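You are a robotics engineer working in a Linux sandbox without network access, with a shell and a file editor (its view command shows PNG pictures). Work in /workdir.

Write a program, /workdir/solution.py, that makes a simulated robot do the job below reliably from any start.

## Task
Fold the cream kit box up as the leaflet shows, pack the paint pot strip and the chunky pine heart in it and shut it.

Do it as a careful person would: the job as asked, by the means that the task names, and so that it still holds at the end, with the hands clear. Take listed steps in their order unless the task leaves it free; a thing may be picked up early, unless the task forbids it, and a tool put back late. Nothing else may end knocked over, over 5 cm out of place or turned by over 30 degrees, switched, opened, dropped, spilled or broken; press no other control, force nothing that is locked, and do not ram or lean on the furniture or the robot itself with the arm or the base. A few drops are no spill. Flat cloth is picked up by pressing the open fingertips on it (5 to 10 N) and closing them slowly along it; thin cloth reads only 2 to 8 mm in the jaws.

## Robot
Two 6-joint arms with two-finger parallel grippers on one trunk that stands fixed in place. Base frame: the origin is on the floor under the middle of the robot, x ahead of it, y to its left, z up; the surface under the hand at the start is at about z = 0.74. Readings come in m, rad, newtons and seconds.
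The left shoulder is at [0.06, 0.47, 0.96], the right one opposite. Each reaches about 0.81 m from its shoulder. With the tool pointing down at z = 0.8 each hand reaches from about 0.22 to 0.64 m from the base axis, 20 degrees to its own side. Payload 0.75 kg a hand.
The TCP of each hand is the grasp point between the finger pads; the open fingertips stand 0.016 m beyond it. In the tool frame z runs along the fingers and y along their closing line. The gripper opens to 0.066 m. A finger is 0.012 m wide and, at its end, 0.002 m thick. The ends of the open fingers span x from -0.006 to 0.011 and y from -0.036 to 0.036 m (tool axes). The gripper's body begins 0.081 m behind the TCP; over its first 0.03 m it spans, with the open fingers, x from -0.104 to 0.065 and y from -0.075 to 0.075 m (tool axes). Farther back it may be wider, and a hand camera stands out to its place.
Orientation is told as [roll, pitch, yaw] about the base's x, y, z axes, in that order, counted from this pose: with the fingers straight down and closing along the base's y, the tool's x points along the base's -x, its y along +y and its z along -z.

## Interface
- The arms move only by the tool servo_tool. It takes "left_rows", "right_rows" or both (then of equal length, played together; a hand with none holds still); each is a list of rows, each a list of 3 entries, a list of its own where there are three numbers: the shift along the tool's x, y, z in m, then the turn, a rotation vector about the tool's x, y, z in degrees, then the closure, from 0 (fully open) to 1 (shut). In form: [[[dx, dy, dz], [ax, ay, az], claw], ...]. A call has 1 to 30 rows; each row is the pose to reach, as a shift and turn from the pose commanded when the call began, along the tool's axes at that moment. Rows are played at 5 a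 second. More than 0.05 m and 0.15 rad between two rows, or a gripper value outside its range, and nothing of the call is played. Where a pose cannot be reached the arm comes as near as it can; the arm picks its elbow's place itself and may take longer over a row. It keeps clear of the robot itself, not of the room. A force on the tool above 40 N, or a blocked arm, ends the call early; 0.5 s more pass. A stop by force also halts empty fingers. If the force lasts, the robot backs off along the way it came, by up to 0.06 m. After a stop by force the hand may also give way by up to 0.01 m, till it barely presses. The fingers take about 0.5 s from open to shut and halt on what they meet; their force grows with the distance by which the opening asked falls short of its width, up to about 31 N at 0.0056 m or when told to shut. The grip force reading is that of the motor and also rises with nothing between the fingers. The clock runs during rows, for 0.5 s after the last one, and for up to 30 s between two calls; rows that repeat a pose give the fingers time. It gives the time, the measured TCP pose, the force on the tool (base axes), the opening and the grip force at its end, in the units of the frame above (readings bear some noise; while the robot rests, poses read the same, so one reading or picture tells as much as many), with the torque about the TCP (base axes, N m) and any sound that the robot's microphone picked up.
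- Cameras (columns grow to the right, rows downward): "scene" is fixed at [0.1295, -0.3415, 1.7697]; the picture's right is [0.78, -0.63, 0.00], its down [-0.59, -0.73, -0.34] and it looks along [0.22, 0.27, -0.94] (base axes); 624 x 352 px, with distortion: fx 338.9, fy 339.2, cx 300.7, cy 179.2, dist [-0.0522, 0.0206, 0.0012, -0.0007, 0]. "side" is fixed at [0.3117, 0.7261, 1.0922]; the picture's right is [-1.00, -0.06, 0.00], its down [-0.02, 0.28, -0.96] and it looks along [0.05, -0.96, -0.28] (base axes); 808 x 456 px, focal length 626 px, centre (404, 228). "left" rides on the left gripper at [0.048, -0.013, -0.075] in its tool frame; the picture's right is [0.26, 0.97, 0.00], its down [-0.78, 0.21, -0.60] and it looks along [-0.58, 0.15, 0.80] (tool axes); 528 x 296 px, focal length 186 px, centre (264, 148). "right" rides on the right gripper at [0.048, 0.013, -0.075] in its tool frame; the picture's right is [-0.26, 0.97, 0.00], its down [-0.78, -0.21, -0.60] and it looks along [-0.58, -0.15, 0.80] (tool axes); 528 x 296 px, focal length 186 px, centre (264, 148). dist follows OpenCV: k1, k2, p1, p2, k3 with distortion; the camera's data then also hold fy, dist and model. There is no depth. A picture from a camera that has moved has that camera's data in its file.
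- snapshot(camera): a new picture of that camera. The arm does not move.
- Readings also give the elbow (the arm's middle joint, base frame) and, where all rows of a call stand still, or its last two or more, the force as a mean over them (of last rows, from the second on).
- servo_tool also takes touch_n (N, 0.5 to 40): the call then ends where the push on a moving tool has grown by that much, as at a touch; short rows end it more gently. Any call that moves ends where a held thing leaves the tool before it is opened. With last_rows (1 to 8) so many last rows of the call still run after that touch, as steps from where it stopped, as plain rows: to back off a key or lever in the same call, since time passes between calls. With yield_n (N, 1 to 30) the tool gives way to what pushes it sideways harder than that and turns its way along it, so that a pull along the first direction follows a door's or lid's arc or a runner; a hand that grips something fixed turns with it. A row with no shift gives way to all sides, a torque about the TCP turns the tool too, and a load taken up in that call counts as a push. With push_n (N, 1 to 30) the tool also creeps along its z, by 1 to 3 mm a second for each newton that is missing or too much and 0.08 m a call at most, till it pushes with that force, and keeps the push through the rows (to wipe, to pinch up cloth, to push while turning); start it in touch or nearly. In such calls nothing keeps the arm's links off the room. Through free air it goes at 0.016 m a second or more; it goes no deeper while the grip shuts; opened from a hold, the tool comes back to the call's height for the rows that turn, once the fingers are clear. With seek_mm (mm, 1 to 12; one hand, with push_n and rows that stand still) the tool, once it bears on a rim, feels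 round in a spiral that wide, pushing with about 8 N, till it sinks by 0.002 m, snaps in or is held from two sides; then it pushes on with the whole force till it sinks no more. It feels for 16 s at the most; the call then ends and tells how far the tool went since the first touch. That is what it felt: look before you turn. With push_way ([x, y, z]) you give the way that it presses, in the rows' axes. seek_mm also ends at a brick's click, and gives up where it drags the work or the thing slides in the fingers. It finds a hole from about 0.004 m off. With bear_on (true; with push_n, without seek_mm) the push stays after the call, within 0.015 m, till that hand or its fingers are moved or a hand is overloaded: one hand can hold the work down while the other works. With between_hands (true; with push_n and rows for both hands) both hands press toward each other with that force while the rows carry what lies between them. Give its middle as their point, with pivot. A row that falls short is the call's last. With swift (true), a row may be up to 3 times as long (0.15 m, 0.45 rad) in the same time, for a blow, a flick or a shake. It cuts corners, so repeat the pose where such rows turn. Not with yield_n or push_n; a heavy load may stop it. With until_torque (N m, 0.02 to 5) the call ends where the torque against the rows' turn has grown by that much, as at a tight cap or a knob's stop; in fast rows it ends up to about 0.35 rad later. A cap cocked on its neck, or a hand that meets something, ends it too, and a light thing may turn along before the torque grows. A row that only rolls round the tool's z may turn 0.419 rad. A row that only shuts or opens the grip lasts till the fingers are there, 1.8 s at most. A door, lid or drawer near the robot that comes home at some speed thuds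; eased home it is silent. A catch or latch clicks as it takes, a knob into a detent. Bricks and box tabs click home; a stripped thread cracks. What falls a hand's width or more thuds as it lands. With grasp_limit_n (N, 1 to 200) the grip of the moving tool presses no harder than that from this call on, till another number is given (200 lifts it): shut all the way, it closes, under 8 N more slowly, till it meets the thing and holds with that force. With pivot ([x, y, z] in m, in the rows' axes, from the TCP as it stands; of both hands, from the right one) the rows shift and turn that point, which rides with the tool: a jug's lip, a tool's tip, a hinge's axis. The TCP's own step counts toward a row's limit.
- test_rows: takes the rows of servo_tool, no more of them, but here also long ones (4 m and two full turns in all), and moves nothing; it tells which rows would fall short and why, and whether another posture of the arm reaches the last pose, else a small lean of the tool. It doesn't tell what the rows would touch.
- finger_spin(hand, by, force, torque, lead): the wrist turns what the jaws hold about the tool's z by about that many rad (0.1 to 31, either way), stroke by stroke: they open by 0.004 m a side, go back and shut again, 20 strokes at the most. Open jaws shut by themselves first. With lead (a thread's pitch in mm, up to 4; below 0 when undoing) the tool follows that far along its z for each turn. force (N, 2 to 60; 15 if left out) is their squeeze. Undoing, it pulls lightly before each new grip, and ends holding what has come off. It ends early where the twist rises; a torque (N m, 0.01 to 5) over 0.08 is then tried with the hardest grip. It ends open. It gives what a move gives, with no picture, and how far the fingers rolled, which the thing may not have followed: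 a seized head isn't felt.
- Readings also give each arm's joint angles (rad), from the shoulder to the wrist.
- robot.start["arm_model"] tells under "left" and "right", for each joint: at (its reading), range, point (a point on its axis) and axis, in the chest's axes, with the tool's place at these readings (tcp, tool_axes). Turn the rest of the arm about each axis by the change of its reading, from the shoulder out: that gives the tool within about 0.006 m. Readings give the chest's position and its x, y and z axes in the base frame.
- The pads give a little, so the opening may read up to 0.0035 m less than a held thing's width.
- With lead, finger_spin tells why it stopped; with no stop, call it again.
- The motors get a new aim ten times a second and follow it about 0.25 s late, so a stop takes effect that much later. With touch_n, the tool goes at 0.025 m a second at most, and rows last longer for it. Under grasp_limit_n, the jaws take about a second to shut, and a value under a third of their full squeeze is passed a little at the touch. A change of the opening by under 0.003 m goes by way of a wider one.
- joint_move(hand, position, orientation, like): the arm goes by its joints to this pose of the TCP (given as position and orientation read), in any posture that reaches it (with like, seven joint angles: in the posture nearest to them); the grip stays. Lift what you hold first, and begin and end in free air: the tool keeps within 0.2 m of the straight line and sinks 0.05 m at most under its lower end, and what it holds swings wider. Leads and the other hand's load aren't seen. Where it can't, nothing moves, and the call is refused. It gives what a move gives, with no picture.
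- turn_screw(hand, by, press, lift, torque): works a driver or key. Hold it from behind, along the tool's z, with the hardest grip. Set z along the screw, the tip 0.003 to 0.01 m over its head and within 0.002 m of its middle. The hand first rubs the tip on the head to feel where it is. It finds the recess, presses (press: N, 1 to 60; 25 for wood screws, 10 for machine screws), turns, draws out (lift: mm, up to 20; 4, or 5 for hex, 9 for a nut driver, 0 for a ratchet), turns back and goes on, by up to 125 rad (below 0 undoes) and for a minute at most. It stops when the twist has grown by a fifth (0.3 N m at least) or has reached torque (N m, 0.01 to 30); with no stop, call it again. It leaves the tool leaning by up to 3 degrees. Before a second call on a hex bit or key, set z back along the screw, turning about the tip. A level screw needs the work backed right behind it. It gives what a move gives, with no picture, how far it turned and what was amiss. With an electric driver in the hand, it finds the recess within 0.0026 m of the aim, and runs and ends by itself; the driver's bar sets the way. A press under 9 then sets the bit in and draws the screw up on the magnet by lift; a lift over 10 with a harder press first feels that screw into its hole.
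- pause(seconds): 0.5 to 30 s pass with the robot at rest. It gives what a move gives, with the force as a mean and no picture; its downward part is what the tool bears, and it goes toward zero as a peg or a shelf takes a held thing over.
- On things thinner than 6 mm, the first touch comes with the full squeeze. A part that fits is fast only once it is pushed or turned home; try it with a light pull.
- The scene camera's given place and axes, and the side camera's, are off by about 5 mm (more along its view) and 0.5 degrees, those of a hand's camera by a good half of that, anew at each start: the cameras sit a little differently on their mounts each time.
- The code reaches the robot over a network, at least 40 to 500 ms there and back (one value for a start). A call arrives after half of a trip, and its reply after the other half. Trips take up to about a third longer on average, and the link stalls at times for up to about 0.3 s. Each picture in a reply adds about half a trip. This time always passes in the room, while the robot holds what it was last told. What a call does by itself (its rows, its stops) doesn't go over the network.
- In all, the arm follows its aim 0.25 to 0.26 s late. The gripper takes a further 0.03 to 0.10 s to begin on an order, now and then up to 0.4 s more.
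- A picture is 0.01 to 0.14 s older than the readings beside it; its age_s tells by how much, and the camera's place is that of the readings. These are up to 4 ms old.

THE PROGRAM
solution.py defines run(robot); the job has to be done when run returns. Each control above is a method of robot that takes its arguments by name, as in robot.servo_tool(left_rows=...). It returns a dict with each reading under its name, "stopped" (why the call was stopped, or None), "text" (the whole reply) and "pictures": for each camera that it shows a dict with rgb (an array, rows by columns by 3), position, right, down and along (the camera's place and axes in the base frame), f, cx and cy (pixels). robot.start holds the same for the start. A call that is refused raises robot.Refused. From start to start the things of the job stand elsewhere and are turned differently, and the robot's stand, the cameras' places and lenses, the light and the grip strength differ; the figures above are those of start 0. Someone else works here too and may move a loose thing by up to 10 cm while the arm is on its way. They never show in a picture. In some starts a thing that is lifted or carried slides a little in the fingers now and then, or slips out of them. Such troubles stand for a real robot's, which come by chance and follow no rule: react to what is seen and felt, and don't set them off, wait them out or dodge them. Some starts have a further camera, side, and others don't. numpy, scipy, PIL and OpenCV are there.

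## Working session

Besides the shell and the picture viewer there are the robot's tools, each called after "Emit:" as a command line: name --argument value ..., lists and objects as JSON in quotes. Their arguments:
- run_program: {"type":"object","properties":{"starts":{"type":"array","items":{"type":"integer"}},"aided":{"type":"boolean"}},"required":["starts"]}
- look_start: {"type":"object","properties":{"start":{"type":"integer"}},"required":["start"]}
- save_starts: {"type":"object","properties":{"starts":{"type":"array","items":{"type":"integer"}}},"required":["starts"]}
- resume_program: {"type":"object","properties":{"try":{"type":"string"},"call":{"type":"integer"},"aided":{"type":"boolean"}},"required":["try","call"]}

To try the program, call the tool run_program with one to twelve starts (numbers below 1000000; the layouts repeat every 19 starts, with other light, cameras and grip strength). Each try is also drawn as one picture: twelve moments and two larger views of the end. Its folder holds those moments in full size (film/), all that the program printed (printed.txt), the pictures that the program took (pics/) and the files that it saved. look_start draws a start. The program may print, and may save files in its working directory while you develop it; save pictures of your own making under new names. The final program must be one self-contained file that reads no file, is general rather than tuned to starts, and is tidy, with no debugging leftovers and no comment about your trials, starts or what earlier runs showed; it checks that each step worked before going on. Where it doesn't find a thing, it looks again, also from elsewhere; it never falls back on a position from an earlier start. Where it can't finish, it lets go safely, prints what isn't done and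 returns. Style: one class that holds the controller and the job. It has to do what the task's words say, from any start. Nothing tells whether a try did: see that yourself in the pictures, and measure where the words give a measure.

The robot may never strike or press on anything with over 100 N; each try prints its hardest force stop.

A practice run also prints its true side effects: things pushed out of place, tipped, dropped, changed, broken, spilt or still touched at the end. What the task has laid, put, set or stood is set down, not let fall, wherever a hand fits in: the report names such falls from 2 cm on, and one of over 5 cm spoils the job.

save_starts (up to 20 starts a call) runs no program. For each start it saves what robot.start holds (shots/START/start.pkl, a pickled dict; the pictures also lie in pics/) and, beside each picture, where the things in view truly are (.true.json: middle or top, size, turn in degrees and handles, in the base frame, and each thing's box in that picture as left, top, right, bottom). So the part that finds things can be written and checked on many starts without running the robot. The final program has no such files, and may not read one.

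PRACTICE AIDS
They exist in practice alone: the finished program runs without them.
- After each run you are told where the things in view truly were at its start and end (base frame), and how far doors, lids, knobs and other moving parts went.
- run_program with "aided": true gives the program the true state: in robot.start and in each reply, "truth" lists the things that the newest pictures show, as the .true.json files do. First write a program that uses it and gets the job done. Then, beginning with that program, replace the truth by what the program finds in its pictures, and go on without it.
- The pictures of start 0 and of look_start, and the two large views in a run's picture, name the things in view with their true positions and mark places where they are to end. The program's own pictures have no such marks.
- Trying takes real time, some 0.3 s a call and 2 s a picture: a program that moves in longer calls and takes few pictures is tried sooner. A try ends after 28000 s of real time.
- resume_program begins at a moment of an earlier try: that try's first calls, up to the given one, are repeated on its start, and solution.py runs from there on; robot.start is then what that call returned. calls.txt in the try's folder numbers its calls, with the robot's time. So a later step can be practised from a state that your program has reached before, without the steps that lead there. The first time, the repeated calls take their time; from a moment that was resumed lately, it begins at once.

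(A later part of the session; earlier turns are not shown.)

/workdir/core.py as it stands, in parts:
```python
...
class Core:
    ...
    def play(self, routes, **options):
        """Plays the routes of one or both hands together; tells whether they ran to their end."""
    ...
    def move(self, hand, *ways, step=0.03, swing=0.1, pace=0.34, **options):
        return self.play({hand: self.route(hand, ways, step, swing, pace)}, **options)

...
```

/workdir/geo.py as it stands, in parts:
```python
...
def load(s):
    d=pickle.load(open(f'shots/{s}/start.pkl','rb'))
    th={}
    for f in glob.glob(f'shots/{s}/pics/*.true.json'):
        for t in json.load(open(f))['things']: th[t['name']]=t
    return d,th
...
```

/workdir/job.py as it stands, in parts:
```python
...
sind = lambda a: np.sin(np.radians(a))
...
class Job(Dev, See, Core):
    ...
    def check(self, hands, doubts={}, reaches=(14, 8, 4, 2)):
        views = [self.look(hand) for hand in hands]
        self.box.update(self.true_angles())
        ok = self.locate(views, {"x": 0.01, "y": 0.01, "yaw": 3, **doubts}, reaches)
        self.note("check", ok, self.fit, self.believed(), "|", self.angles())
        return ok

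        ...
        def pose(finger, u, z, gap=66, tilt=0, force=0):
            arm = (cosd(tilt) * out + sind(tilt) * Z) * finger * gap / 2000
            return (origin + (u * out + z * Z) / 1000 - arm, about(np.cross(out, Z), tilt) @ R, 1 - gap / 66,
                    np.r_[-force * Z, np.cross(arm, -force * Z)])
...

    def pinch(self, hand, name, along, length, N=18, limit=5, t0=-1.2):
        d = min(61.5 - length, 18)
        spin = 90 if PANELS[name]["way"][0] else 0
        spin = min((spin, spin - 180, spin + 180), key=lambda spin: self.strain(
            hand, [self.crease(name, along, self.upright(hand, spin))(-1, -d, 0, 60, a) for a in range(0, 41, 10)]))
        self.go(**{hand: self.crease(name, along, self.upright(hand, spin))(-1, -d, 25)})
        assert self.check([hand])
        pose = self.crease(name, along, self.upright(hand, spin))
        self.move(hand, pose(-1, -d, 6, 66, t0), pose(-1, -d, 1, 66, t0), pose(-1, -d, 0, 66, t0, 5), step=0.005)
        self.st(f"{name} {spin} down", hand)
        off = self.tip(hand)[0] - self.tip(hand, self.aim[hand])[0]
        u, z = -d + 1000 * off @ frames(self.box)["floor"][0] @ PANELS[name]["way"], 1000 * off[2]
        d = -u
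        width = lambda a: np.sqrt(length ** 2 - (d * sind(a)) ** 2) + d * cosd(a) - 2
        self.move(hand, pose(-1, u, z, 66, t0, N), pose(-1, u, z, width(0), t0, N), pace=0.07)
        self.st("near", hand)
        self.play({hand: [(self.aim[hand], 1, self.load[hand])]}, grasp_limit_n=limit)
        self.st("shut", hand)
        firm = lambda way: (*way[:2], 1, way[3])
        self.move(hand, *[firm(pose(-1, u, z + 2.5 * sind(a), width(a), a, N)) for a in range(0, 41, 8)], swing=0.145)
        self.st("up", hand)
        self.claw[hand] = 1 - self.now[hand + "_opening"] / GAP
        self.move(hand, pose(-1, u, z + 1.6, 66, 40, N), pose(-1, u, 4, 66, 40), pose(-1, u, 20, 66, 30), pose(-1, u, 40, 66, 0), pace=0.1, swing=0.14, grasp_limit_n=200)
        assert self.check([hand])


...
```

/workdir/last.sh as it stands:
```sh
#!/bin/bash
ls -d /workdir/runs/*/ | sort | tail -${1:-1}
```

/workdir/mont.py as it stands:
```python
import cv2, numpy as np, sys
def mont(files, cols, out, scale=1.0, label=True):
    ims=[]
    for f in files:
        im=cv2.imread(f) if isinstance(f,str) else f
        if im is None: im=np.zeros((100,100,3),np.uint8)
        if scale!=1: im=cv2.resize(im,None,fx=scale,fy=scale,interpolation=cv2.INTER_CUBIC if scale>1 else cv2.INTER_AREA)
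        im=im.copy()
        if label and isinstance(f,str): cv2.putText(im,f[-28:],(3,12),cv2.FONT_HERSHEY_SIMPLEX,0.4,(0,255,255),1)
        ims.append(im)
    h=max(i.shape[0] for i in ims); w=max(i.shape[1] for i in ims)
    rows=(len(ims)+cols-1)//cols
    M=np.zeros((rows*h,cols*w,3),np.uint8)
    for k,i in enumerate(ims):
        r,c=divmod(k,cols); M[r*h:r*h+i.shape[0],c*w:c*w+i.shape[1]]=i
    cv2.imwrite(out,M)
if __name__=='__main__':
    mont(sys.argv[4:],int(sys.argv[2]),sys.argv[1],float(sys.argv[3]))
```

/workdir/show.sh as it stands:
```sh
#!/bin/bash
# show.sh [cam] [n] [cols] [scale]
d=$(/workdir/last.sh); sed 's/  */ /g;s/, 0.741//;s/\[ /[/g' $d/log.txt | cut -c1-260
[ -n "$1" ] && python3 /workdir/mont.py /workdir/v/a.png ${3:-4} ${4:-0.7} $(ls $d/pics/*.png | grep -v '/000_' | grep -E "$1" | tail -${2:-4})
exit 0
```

Emit:
resume_program --try "runs/026_start10" --call 73 --aided true

```text
start 10: the program ran to its end; ended at 243 s after 48 calls; force stops 1, the hardest at 40 N; side effects: none; picture: runs/028_start10/film.png
truly, at the start (base frame, m): cream kit box middle [0.382, -0.011, 0.741], turned -172.0 degrees; paint pot strip middle [0.355, 0.302, 0.752], turned -99.0 degrees; cream kit box inside top [0.382, -0.012, 0.742], turned -172.0 degrees; chunky pine heart middle [0.459, 0.251, 0.75], turned 147.0 degrees; cream kit box right side middle [0.28, -0.025, 0.741], turned to -0.0 degrees (shut 90.0, open 0.0); cream kit box back wall middle [0.396, -0.117, 0.741], turned to -0.0 degrees (shut 90.0, open 0.0); cream kit box right back ear middle [0.295, -0.13, 0.741], turned to 0.0 degrees (shut 90.0, open 0.0); cream kit box front wall middle [0.367, 0.095, 0.741], turned to -0.0 degrees (shut 90.0,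 open 0.0); cream kit box inner wall middle [0.359, 0.152, 0.741], turned to -0.0 degrees (shut 90.0, open 0.0); cream kit box right front ear middle [0.266, 0.081, 0.741], turned to -0.0 degrees (shut 90.0, open 0.0); cream kit box left side middle [0.484, 0.003, 0.741], turned to -0.0 degrees (shut 90.0, open 0.0); cream kit box wall top middle [0.363, 0.124, 0.741], turned to -0.0 degrees (shut 90.0, open 0.0); cream kit box left back ear middle [0.498, -0.102, 0.741], turned to 0.0 degrees (shut 90.0, open 0.0); cream kit box left front ear middle [0.469, 0.109, 0.741], turned to -0.0 degrees (shut 90.0, open 0.0); cream kit box lid middle [0.41, -0.218, 0.741], turned to 0.0 degrees (shut 90.0, open 0.0); blue sock middle [0.549, 0.345, 0.744], its own corners (two of the hem, then the upper outer ends) [[0.408, 0.382, 0.745], [0.541, 0.279, 0.745], [0.701, 0.352, 0.746], [0.674, 0.402, 0.747]], the middle of its top edge [0.521, 0.35, 0.741], 100% lying open
truly, at the end (base frame, m): cream kit box middle [0.367, -0.143, 0.741], turned -178.0 degrees; paint pot strip middle [0.355, 0.302, 0.752], turned -99.0 degrees; cream kit box inside top [0.367, -0.144, 0.743], turned -178.0 degrees; chunky pine heart middle [0.459, 0.251, 0.75], turned 147.0 degrees; cream kit box inner wall middle [0.362, 0.022, 0.742], turned to -0.7 degrees (shut 90.0, open 0.0); cream kit box wall top middle [0.363, -0.007, 0.741], turned to 2.3 degrees (shut 90.0, open 0.0); cream kit box front wall middle [0.364, -0.036, 0.741], turned to -0.0 degrees (shut 90.0, open 0.0); cream kit box left front ear middle [0.466, -0.033, 0.742], turned to -0.0 degrees (shut 90.0, open 0.0); cream kit box right front ear middle [0.262, -0.039, 0.741], turned to -0.0 degrees (shut 90.0, open 0.0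); cream kit box left side middle [0.47, -0.14, 0.742], turned to 0.7 degrees (shut 90.0, open 0.0); cream kit box right side middle [0.264, -0.146, 0.741], turned to 0.5 degrees (shut 90.0, open 0.0); cream kit box back wall middle [0.37, -0.25, 0.741], turned to 0.0 degrees (shut 90.0, open 0.0); cream kit box left back ear middle [0.472, -0.246, 0.742], turned to 0.2 degrees (shut 90.0, open 0.0); cream kit box right back ear middle [0.268, -0.252, 0.742], turned to 0.2 degrees (shut 90.0, open 0.0); kit box leaflet middle [0.683, -0.065, 0.873], turned -97.0 degrees; blue sock middle [0.549, 0.345, 0.744], its own corners (two of the hem, then the upper outer ends) [[0.408, 0.382, 0.745], [0.541, 0.279, 0.745], [0.701, 0.352, 0.746], [0.674, 0.402, 0.747]], the middle of its top edge [0.521, 0.35, 0.741], 100% lying open
truly, parts that move: cream kit box right side turns from 90 (shut) to 0 (open) degrees: -0 at the start, -0 to 0.7 on the way, 0.5 at the end; cream kit box back wall turns from 90 (shut) to 0 (open) degrees: -0 at the start, -0.1 to 0.2 on the way, 0 at the end; cream kit box right back ear turns from 90 (shut) to 0 (open) degrees: 0 at the start, 0 to 0.3 on the way, 0.2 at the end; cream kit box front wall turns from 90 (shut) to 0 (open) degrees: -0 at the start, -0.1 to 0.3 on the way, -0 at the end; cream kit box inner wall turns from 90 (shut) to 0 (open) degrees: -0 at the start, -0.7 to 0.3 on the way, -0.7 at the end; cream kit box right front ear turns from 90 (shut) to 0 (open) degrees: -0 at the start, -0 to -0 on the way, -0 at the end; cream kit box left side turns from 90 (shut) to 0 (open) degrees: -0 at the start, -0 to 1.3 on the way, 0.7 at the end; cream kit box wall top turns from 90 (shut) to 0 (open) degrees: -0 at the start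, -0 to 2.3 on the way, 2.3 at the end
```

```bash
cd /workdir && ./show.sh | sed 's/ | .*box=/ | /'
```

```text
[75 123] check True (103, 110, 0.16) 375.0,-135.8,181.4 | 369,-138,181
[76 125] left side 270 down in [-8.3 -0.5] out [57.5 -1.8] tilt -1.1 F [3. 14.] 65.8 0.1 box=369,-138,181
[77 127] near in [-8.2 -0.5] out [52. -1.8] tilt -1.2 F [6. 16.] 60.2 3.4 box=369,-138,181
[78 133] shut in [-8.3 -0.4] out [51.9 -1.6] tilt -1.1 F [5. 16.] 60.2 3.2 box=369,-138,181
[79 136] up in [-3.8 1.5] out [12. 14.1] tilt 38.4 F [-0. 3.] 20.2 0.1 Ls=1 box=371,-141,181
[81 140] check True (102, 106, 0.23) 373.9,-139.3,181.3 Ls=1 | 368,-141,181
[83 144] check True (129, 131, 0.12) 374.0,-138.4,181.3 Ls=1 | 368,-141,181
[84 146] right side -90 down in [-7.3 0.6] out [58.3 -0.8] tilt -1.2 F [1. 18.] 65.6 0.0 Ls=1 box=368,-141,181
[85 148] near in [-7.2 0.1] out [52.4 -0.8] tilt -0.9 F [4. 30.] 59.6 4.7 Ls=1 box=368,-141,181
[86 154] shut in [-7.3 0.1] out [52.2 -0.8] tilt -0.9 F [5. 32.] 59.5 4.5 Ls=1 box=368,-141,181
[87 156] up in [-2.3 1.5] out [25.3 24.7] tilt 40.0 F [-1. 14.] 36.0 0.0 Rs=1 Ls=1 box=364,-141,181
[89 160] check True (129, 132, 0.14) 370.6,-137.1,181.5 Rs=1 Ls=1 | 365,-139,181
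[89 160] KEEP d
[91 163] check True (138, 138, 0.13) 370.9,-139.5,181.6 Rs=1 Ls=1 | 365,-139,181
[92 166] right wing 270 down in [-13.9 -0.5] out [51.3 -1.5] tilt -0.9 F [3. 22.] 65.2 0.0 Rs=1 Ls=1 box=365,-139,181
[93 168] near in [-14. -0.4] out [45.3 -1.2] tilt -0.8 F [9. 36.] 59.3 4.9 Rs=1 Ls=1 Rw=1 box=365,-139,181
[94 170] REPLY stopped in row 1 (right the force on the tool passed its limit at 40 N (the readings are from after the stop); the
[94 170] shut in [-14.1 -0.3] out [47.4 -0.9] tilt -0.5 F [5. 11.] 61.5 0.0 Rs=1 Ls=1 Rw=1 box=365,-139,181
[95 173] up in [-8.7 1.7] out [17.1 23.1] tilt 39.8 F [1. 5.] 33.5 0.1 Rs=1 Ls=1 Rw=2 box=364,-138,181
[97 177] check True (229, 226, 0.18) 374.8,-137.5,181.7 Rs=1 Ls=1 Rw=1 | 369,-137,182
[99 180] check True (159, 160, 0.14) 373.8,-138.1,181.8 Rs=1 Ls=1 Rw=1 | 369,-137,182
[100 183] left wing 270 down in [-13.3 -0.8] out [52.4 -2. ] tilt -1.1 F [1. 7.] 65.7 0.2 Rs=1 Ls=1 Rw=1 box=369,-137,182
[101 185] near in [-12.3 -0.9] out [45.9 -1.6] tilt -0.8 F [5. 11.] 58.2 6.1 Ls=1 Rw=1 Lw=1 box=370,-137,182
[102 190] shut in [-12.3 -0.8] out [45.8 -1.5] tilt -0.6 F [5. 10.] 58.2 6.1 Ls=1 Rw=1 Lw=1 box=370,-137,182
[103 194] up in [-6.3 1.8] out [-6.3 1.8] tilt 37.2 F [1. 2.] 0.0 0.0 Ls=1 Rw=1 Lw=1 box=371,-140,182
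[105 199] check True (194, 198, 0.11) 372.5,-140.0,181.5 Ls=1 Lw=1 Rw=1 | 368,-139,181
[107 204] check True (57, 58, 0.06) 373.1,-141.2,181.4 Ls=1 Lw=1 Rw=1 | 368,-139,181
[108 207] flap 0 down in [-18. -0.6] out [48. -2.2] tilt -1.3 F [-1. 10.] 66.0 0.0 Ls=1 Rw=1 Lw=1 box=368,-139,181
[109 209] near in [-17.9 -0.8] out [43.6 -2.2] tilt -1.4 F [3. 29.] 61.5 5.3 Ls=1 Rw=1 Lw=1 box=368,-139,181
[110 214] shut in [-17.9 -0.9] out [43.6 -2.4] tilt -1.4 F [3. 29.] 61.5 5.8 Ls=1 Rw=1 Lw=1 box=368,-139,181
[111 217] up in [-14.5 1.2] out [14.1 25. ] tilt 39.7 F [1. 8.] 37.2 0.2 Ls=1 Rw=1 Lw=1 box=368,-142,181
[113 221] check True (58, 59, 0.08) 373.2,-143.4,181.4 Ls=1 Lw=1 Rw=1 | 368,-141,181
[115 226] check True (79, 83, 0.25) 376.8,-141.5,181.2 Ls=1 Lw=1 Rw=1 | 368,-141,181
[116 228] inner 0 down in [-7.3 0.5] out [57.9 -0.7] tilt -1.1 F [-4. 8.] 65.2 0.1 Ls=1 box=368,-141,181
[117 230] near in [-7.2 0.4] out [51.2 -0.9] tilt -1.3 F [8. 12.] 58.4 0.3 Ls=1 ridge=1 box=368,-140,181
[118 236] shut in [-7.2 0.5] out [51. -0.7] tilt -1.2 F [9. 12.] 58.2 6.5 Ls=1 ridge=1 box=368,-141,181
[119 238] up in [-6.6 2.1] out [21.2 24.5] tilt 38.9 F [1. 5.] 35.6 0.0 Ls=1 ridge=2 inner=-1 box=368,-141,182
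[121 242] check True (64, 73, 0.33) 374.4,-144.7,181.7 Ls=1 ridge=2 inner=-1 Lw=1 Rw=1 | 367,-143,182
[121 242] KEEP e
```

```bash
cd /workdir
python3 - <<'E'
s=open('job.py').read()
a=s.index("        width = lambda a: np.sqrt(length"); b=s.index("\n\nPOSES")
s=s[:a]+'''        wide, tight = min(length + d + 2.5, 62.5), length + d - 3
        self.move(hand, pose(-1, u, z, 66, t0, N), pose(-1, u, z, wide, t0, N), pose(-1, u, z, wide, -2.4, N), pace=0.07)
        self.st("near", hand)
        self.play({hand: [(self.aim[hand], 1 - tight / 66, self.load[hand])] * 2})
        self.st("shut", hand)
        firm = lambda way: (*way[:2], 1 - tight / 66, way[3])
        self.move(hand, *[firm(pose(-1, u, z + 2 * sind(a), tight + 2, a, N)) for a in range(0, 41, 8)], swing=0.145)
        self.st("up", hand)
        self.move(hand, pose(-1, u, z + 1.6, 66, 40, self.load[hand][2] and N), pose(-1, u, 4, 66, 40), pose(-1, u, 20, 66, 30), pose(-1, u, 40, 66, 0), pace=0.1, swing=0.14)
        assert self.check([hand])
'''+s[b:]
s=s.replace("N=18, limit=5, t0=-1.2","N=15, t0=-0.8").replace("d = min(61.5 - length, 18)","d = 7")
open('job.py','w').write(s)
E
```

```text
(no output)
```

Emit:
resume_program --try "runs/026_start10" --call 73 --aided true

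```text
start 10: the program ran to its end; ended at 212 s after 48 calls; force stops 0; side effects: none; picture: runs/029_start10/film.png
truly, at the start (base frame, m): cream kit box middle [0.382, -0.011, 0.741], turned -172.0 degrees; paint pot strip middle [0.355, 0.302, 0.752], turned -99.0 degrees; cream kit box inside top [0.382, -0.012, 0.742], turned -172.0 degrees; chunky pine heart middle [0.459, 0.251, 0.75], turned 147.0 degrees; cream kit box right side middle [0.28, -0.025, 0.741], turned to -0.0 degrees (shut 90.0, open 0.0); cream kit box back wall middle [0.396, -0.117, 0.741], turned to -0.0 degrees (shut 90.0, open 0.0); cream kit box right back ear middle [0.295, -0.13, 0.741], turned to 0.0 degrees (shut 90.0, open 0.0); cream kit box front wall middle [0.367, 0.095, 0.741], turned to -0.0 degrees (shut 90.0, open 0.0); cream kit box inner wall middle [0.359, 0.152, 0.741], turned to -0.0 degrees (shut 90.0, open 0.0); cream kit box right front ear middle [0.266, 0.081, 0.741], turned to -0.0 degrees (shut 90.0, open 0.0); cream kit box left side middle [0.484, 0.003, 0.741], turned to -0.0 degrees (shut 90.0, open 0.0); cream kit box wall top middle [0.363, 0.124, 0.741], turned to -0.0 degrees (shut 90.0, open 0.0); cream kit box left back ear middle [0.498, -0.102, 0.741], turned to 0.0 degrees (shut 90.0, open 0.0); cream kit box left front ear middle [0.469, 0.109, 0.741], turned to -0.0 degrees (shut 90.0, open 0.0); cream kit box lid middle [0.41, -0.218, 0.741], turned to 0.0 degrees (shut 90.0, open 0.0); blue sock middle [0.549, 0.345, 0.744], its own corners (two of the hem, then the upper outer ends) [[0.408, 0.382, 0.745], [0.541, 0.279, 0.745], [0.701, 0.352, 0.746], [0.674, 0.402, 0.747]], the middle of its top edge [0.521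, 0.35, 0.741], 100% lying open
truly, at the end (base frame, m): cream kit box middle [0.368, -0.14, 0.741], turned -179.0 degrees; paint pot strip middle [0.355, 0.302, 0.752], turned -99.0 degrees; cream kit box inside top [0.368, -0.142, 0.743], turned -179.0 degrees; chunky pine heart middle [0.459, 0.251, 0.75], turned 147.0 degrees; cream kit box inner wall middle [0.365, 0.025, 0.743], turned to -1.5 degrees (shut 90.0, open 0.0); cream kit box wall top middle [0.366, -0.004, 0.741], turned to 4.6 degrees (shut 90.0, open 0.0); cream kit box front wall middle [0.366, -0.033, 0.741], turned to -0.0 degrees (shut 90.0, open 0.0); cream kit box left front ear middle [0.469, -0.031, 0.742], turned to -0.0 degrees (shut 90.0, open 0.0); cream kit box right front ear middle [0.264, -0.035, 0.746], turned to -0.0 degrees (shut 90.0, open 0.0); cream kit box left side middle [0.471, -0.138, 0.742], turned to 2.6 degrees (shut 90.0, open 0.0); cream kit box right side middle [0.266, -0.142, 0.746], turned to 10.1 degrees (shut 90.0, open 0.0); cream kit box back wall middle [0.37, -0.247, 0.741], turned to 0.0 degrees (shut 90.0, open 0.0); cream kit box left back ear middle [0.472, -0.245, 0.743], turned to 0.2 degrees (shut 90.0, open 0.0); cream kit box right back ear middle [0.268, -0.248, 0.746], turned to 0.2 degrees (shut 90.0, open 0.0); kit box leaflet middle [0.683, -0.065, 0.873], turned -97.0 degrees; blue sock middle [0.549, 0.345, 0.744], its own corners (two of the hem, then the upper outer ends) [[0.408, 0.382, 0.745], [0.541, 0.279, 0.745], [0.701, 0.352, 0.746], [0.674, 0.402, 0.747]], the middle of its top edge [0.521, 0.35, 0.741], 100% lying open
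truly, parts that move: cream kit box right side turns from 90 (shut) to 0 (open) degrees: -0 at the start, -0 to 10.1 on the way, 10.1 at the end; cream kit box back wall turns from 90 (shut) to 0 (open) degrees: -0 at the start, -0.1 to 0.2 on the way, 0 at the end; cream kit box right back ear turns from 90 (shut) to 0 (open) degrees: 0 at the start, 0 to 0.2 on the way, 0.2 at the end; cream kit box front wall turns from 90 (shut) to 0 (open) degrees: -0 at the start, -0.2 to 0.3 on the way, -0 at the end; cream kit box inner wall turns from 90 (shut) to 0 (open) degrees: -0 at the start, -1.5 to -0 on the way, -1.5 at the end; cream kit box right front ear turns from 90 (shut) to 0 (open) degrees: -0 at the start, -0 to -0 on the way, -0 at the end; cream kit box left side turns from 90 (shut) to 0 (open) degrees: -0 at the start, -0 to 2.6 on the way, 2.6 at the end; cream kit box wall top turns from 90 (shut) to 0 (open) degrees: -0 at the start, -0 to 4.6 on the way, 4.6 at the end
```

```bash
cd /workdir && ./show.sh | sed 's/ | .*box=/ | /'
```

```text
[75 123] check True (103, 109, 0.15) 374.8,-135.8,181.4 | 369,-138,181
[76 125] left side -90 down in [-6.8 -0.5] out [58.8 -1.4] tilt -0.8 F [0. 14.] 65.7 0.1 box=369,-138,181
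[77 127] near in [-6. -0.4] out [55.5 -2.9] tilt -2.3 F [-7. 22.] 61.5 0.1 box=370,-138,181
[78 128] shut in [-3.3 -0.4] out [54.8 -2.8] tilt -2.4 F [-2. 20.] 58.2 5.7 box=372,-138,181
[79 131] up in [-7.2 1.4] out [35.6 36.8] tilt 39.6 F [3. 10.] 55.6 0.1 Ls=2 box=369,-139,180
[81 134] check True (103, 107, 0.19) 373.8,-137.6,180.6 Ls=2 | 368,-139,181
[83 138] check True (127, 129, 0.16) 373.5,-137.2,180.7 Ls=2 | 368,-139,181
[84 140] right side 270 down in [-5.2 0.5] out [60.6 -0.3] tilt -0.7 F [1. 14.] 65.8 0.0 Ls=2 box=368,-139,181
[85 142] near in [-5.1 0.2] out [55.6 -1.9] tilt -2.0 F [-1. 19.] 60.7 0.0 Ls=2 box=368,-139,181
[86 143] shut in [-1.2 0.6] out [54.4 -1.6] tilt -2.2 F [-1. 20.] 55.7 3.5 Ls=2 box=366,-139,181
[87 145] up in [-0.8 1.2] out [39. 35.4] tilt 40.6 F [3. 21.] 52.5 0.0 Rs=10 Ls=2 box=366,-139,181
[89 148] check True (124, 126, 0.14) 372.4,-136.1,180.7 Rs=10 Ls=2 | 367,-139,181
[89 148] KEEP d
[91 152] check True (119, 125, 0.11) 372.2,-139.2,180.8 Rs=10 Ls=2 | 367,-139,181
[92 154] right wing -90 down in [-4.8 -0.3] out [60.6 -1. ] tilt -0.6 F [3. 23.] 65.4 0.0 Rs=10 Ls=2 box=367,-139,181
[93 156] near in [-3.4 -0.2] out [48.9 -2.2] tilt -2.1 F [-2. 13.] 52.3 0.6 Rs=10 Ls=2 box=366,-138,181
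[94 158] shut in [-2.5 -0.3] out [47.2 -2.3] tilt -2.4 F [-2. 14.] 49.8 7.3 Rs=10 Ls=2 box=365,-138,180
[95 160] up in [-1.9 0.7] out [33.1 30.4] tilt 40.3 F [3. 18.] 45.9 0.1 Rs=10 Ls=2 Rw=7 box=365,-138,181
[97 163] check True (180, 173, 0.14) 371.1,-139.1,180.8 Rs=10 Ls=2 Rw=7 | 365,-138,181
[99 167] check True (111, 110, 0.09) 370.5,-139.4,180.9 Rs=10 Ls=2 Rw=7 | 365,-138,181
[100 169] left wing 270 down in [-7.8 -0.9] out [58.1 -2. ] tilt -1.0 F [-2. 14.] 65.9 0.2 Rs=10 Ls=2 Rw=7 box=365,-138,181
[101 171] near in [-7. -0.9] out [48.8 -3.1] tilt -2.3 F [-3. 22.] 55.8 0.6 Rs=10 Ls=2 Rw=7 box=366,-138,181
[102 173] shut in [-5.9 -0.8] out [46.5 -3.1] tilt -2.6 F [-7. 25.] 52.4 7.8 Rs=10 Ls=2 Rw=7 box=367,-138,181
[103 175] up in [-8.3 0.7] out [28.5 31.3] tilt 39.7 F [1. 21.] 47.9 0.3 Rs=10 Ls=2 Rw=7 Lw=4 box=366,-138,180
[105 179] check True (193, 197, 0.16) 372.1,-139.3,180.4 Rs=10 Ls=2 Lw=4 Rw=7 | 366,-138,180
[107 184] check True (56, 57, 0.09) 372.3,-140.8,180.4 Rs=10 Ls=2 Lw=4 Rw=7 | 366,-138,180
[108 186] flap 0 down in [-7.3 -0.7] out [58.4 -1.8] tilt -1.0 F [1. 17.] 65.7 0.3 Rs=10 Ls=2 Rw=7 Lw=4 box=366,-138,180
[109 188] near in [-7.1 -0.7] out [47. -2.6] tilt -2.0 F [1. 30.] 54.2 0.0 Rs=10 Ls=3 Rw=7 Lw=4 box=367,-139,180
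[110 190] shut in [-6.2 -0.9] out [44. -2.9] tilt -2.3 F [-0. 35.] 50.2 7.4 Rs=10 Ls=3 Rw=7 Lw=4 box=367,-139,180
[111 192] up in [-6.3 0.7] out [28.9 30.4] tilt 40.1 F [-1. 22.] 46.1 0.1 Rs=10 Ls=3 Rw=7 Lw=4 flap=18 box=367,-139,180
[113 195] check True (53, 54, 0.12) 373.1,-141.8,180.3 Rs=10 Ls=3 Lw=4 Rw=7 flap=18 | 367,-140,180
[115 200] check True (82, 91, 0.21) 374.3,-140.9,180.0 Rs=10 Ls=3 Lw=4 Rw=7 flap=18 | 367,-140,180
[116 203] inner 0 down in [-6.3 0.4] out [59.9 -0.6] tilt -0.8 F [2. 14.] 66.2 0.4 Rs=10 Ls=3 box=367,-140,180
[117 205] near in [-7.3 0.5] out [57.4 -2. ] tilt -2.3 F [-11. 22.] 64.8 0.1 Rs=10 Ls=3 ridge=1 box=367,-140,180
[118 206] shut in [-1.1 0.5] out [54.4 -1.8] tilt -2.3 F [-5. 19.] 55.6 2.1 Rs=10 Ls=3 ridge=1 box=367,-137,180
[119 208] up in [-2.6 1.4] out [38.4 35.3] tilt 39.6 F [6. 11.] 53.1 0.0 Rs=10 Ls=3 ridge=5 inner=-2 box=369,-138,181
[121 211] check True (68, 78, 0.27) 375.1,-141.5,180.9 Rs=10 Ls=3 ridge=5 inner=-2 Lw=4 Rw=7 flap=18 | 368,-140,181
[121 211] KEEP e
```

```bash
cd /workdir; ls; wc -l *.py
```

```text
__pycache__
cal.pkl
core.py
dev.py
err10.pkl
exp_pinch.py
fold.py
geo.py
job.py
last.sh
lib.py
mont.py
pics
runs
see.py
shots
show.sh
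solution.py
start0
t.py
t2.py
t3.py
t4.py
t5.py
t6.py
t7.py
t8.py
t9.py
v
vis.py
  183 core.py
   42 dev.py
   40 exp_pinch.py
   64 fold.py
   19 geo.py
  177 job.py
   83 lib.py
   18 mont.py
  293 see.py
   12 solution.py
   21 t.py
   35 t2.py
   22 t3.py
   43 t4.py
   14 t5.py
   26 t6.py
   17 t7.py
   18 t8.py
   31 t9.py
   52 vis.py
 1210 total
```

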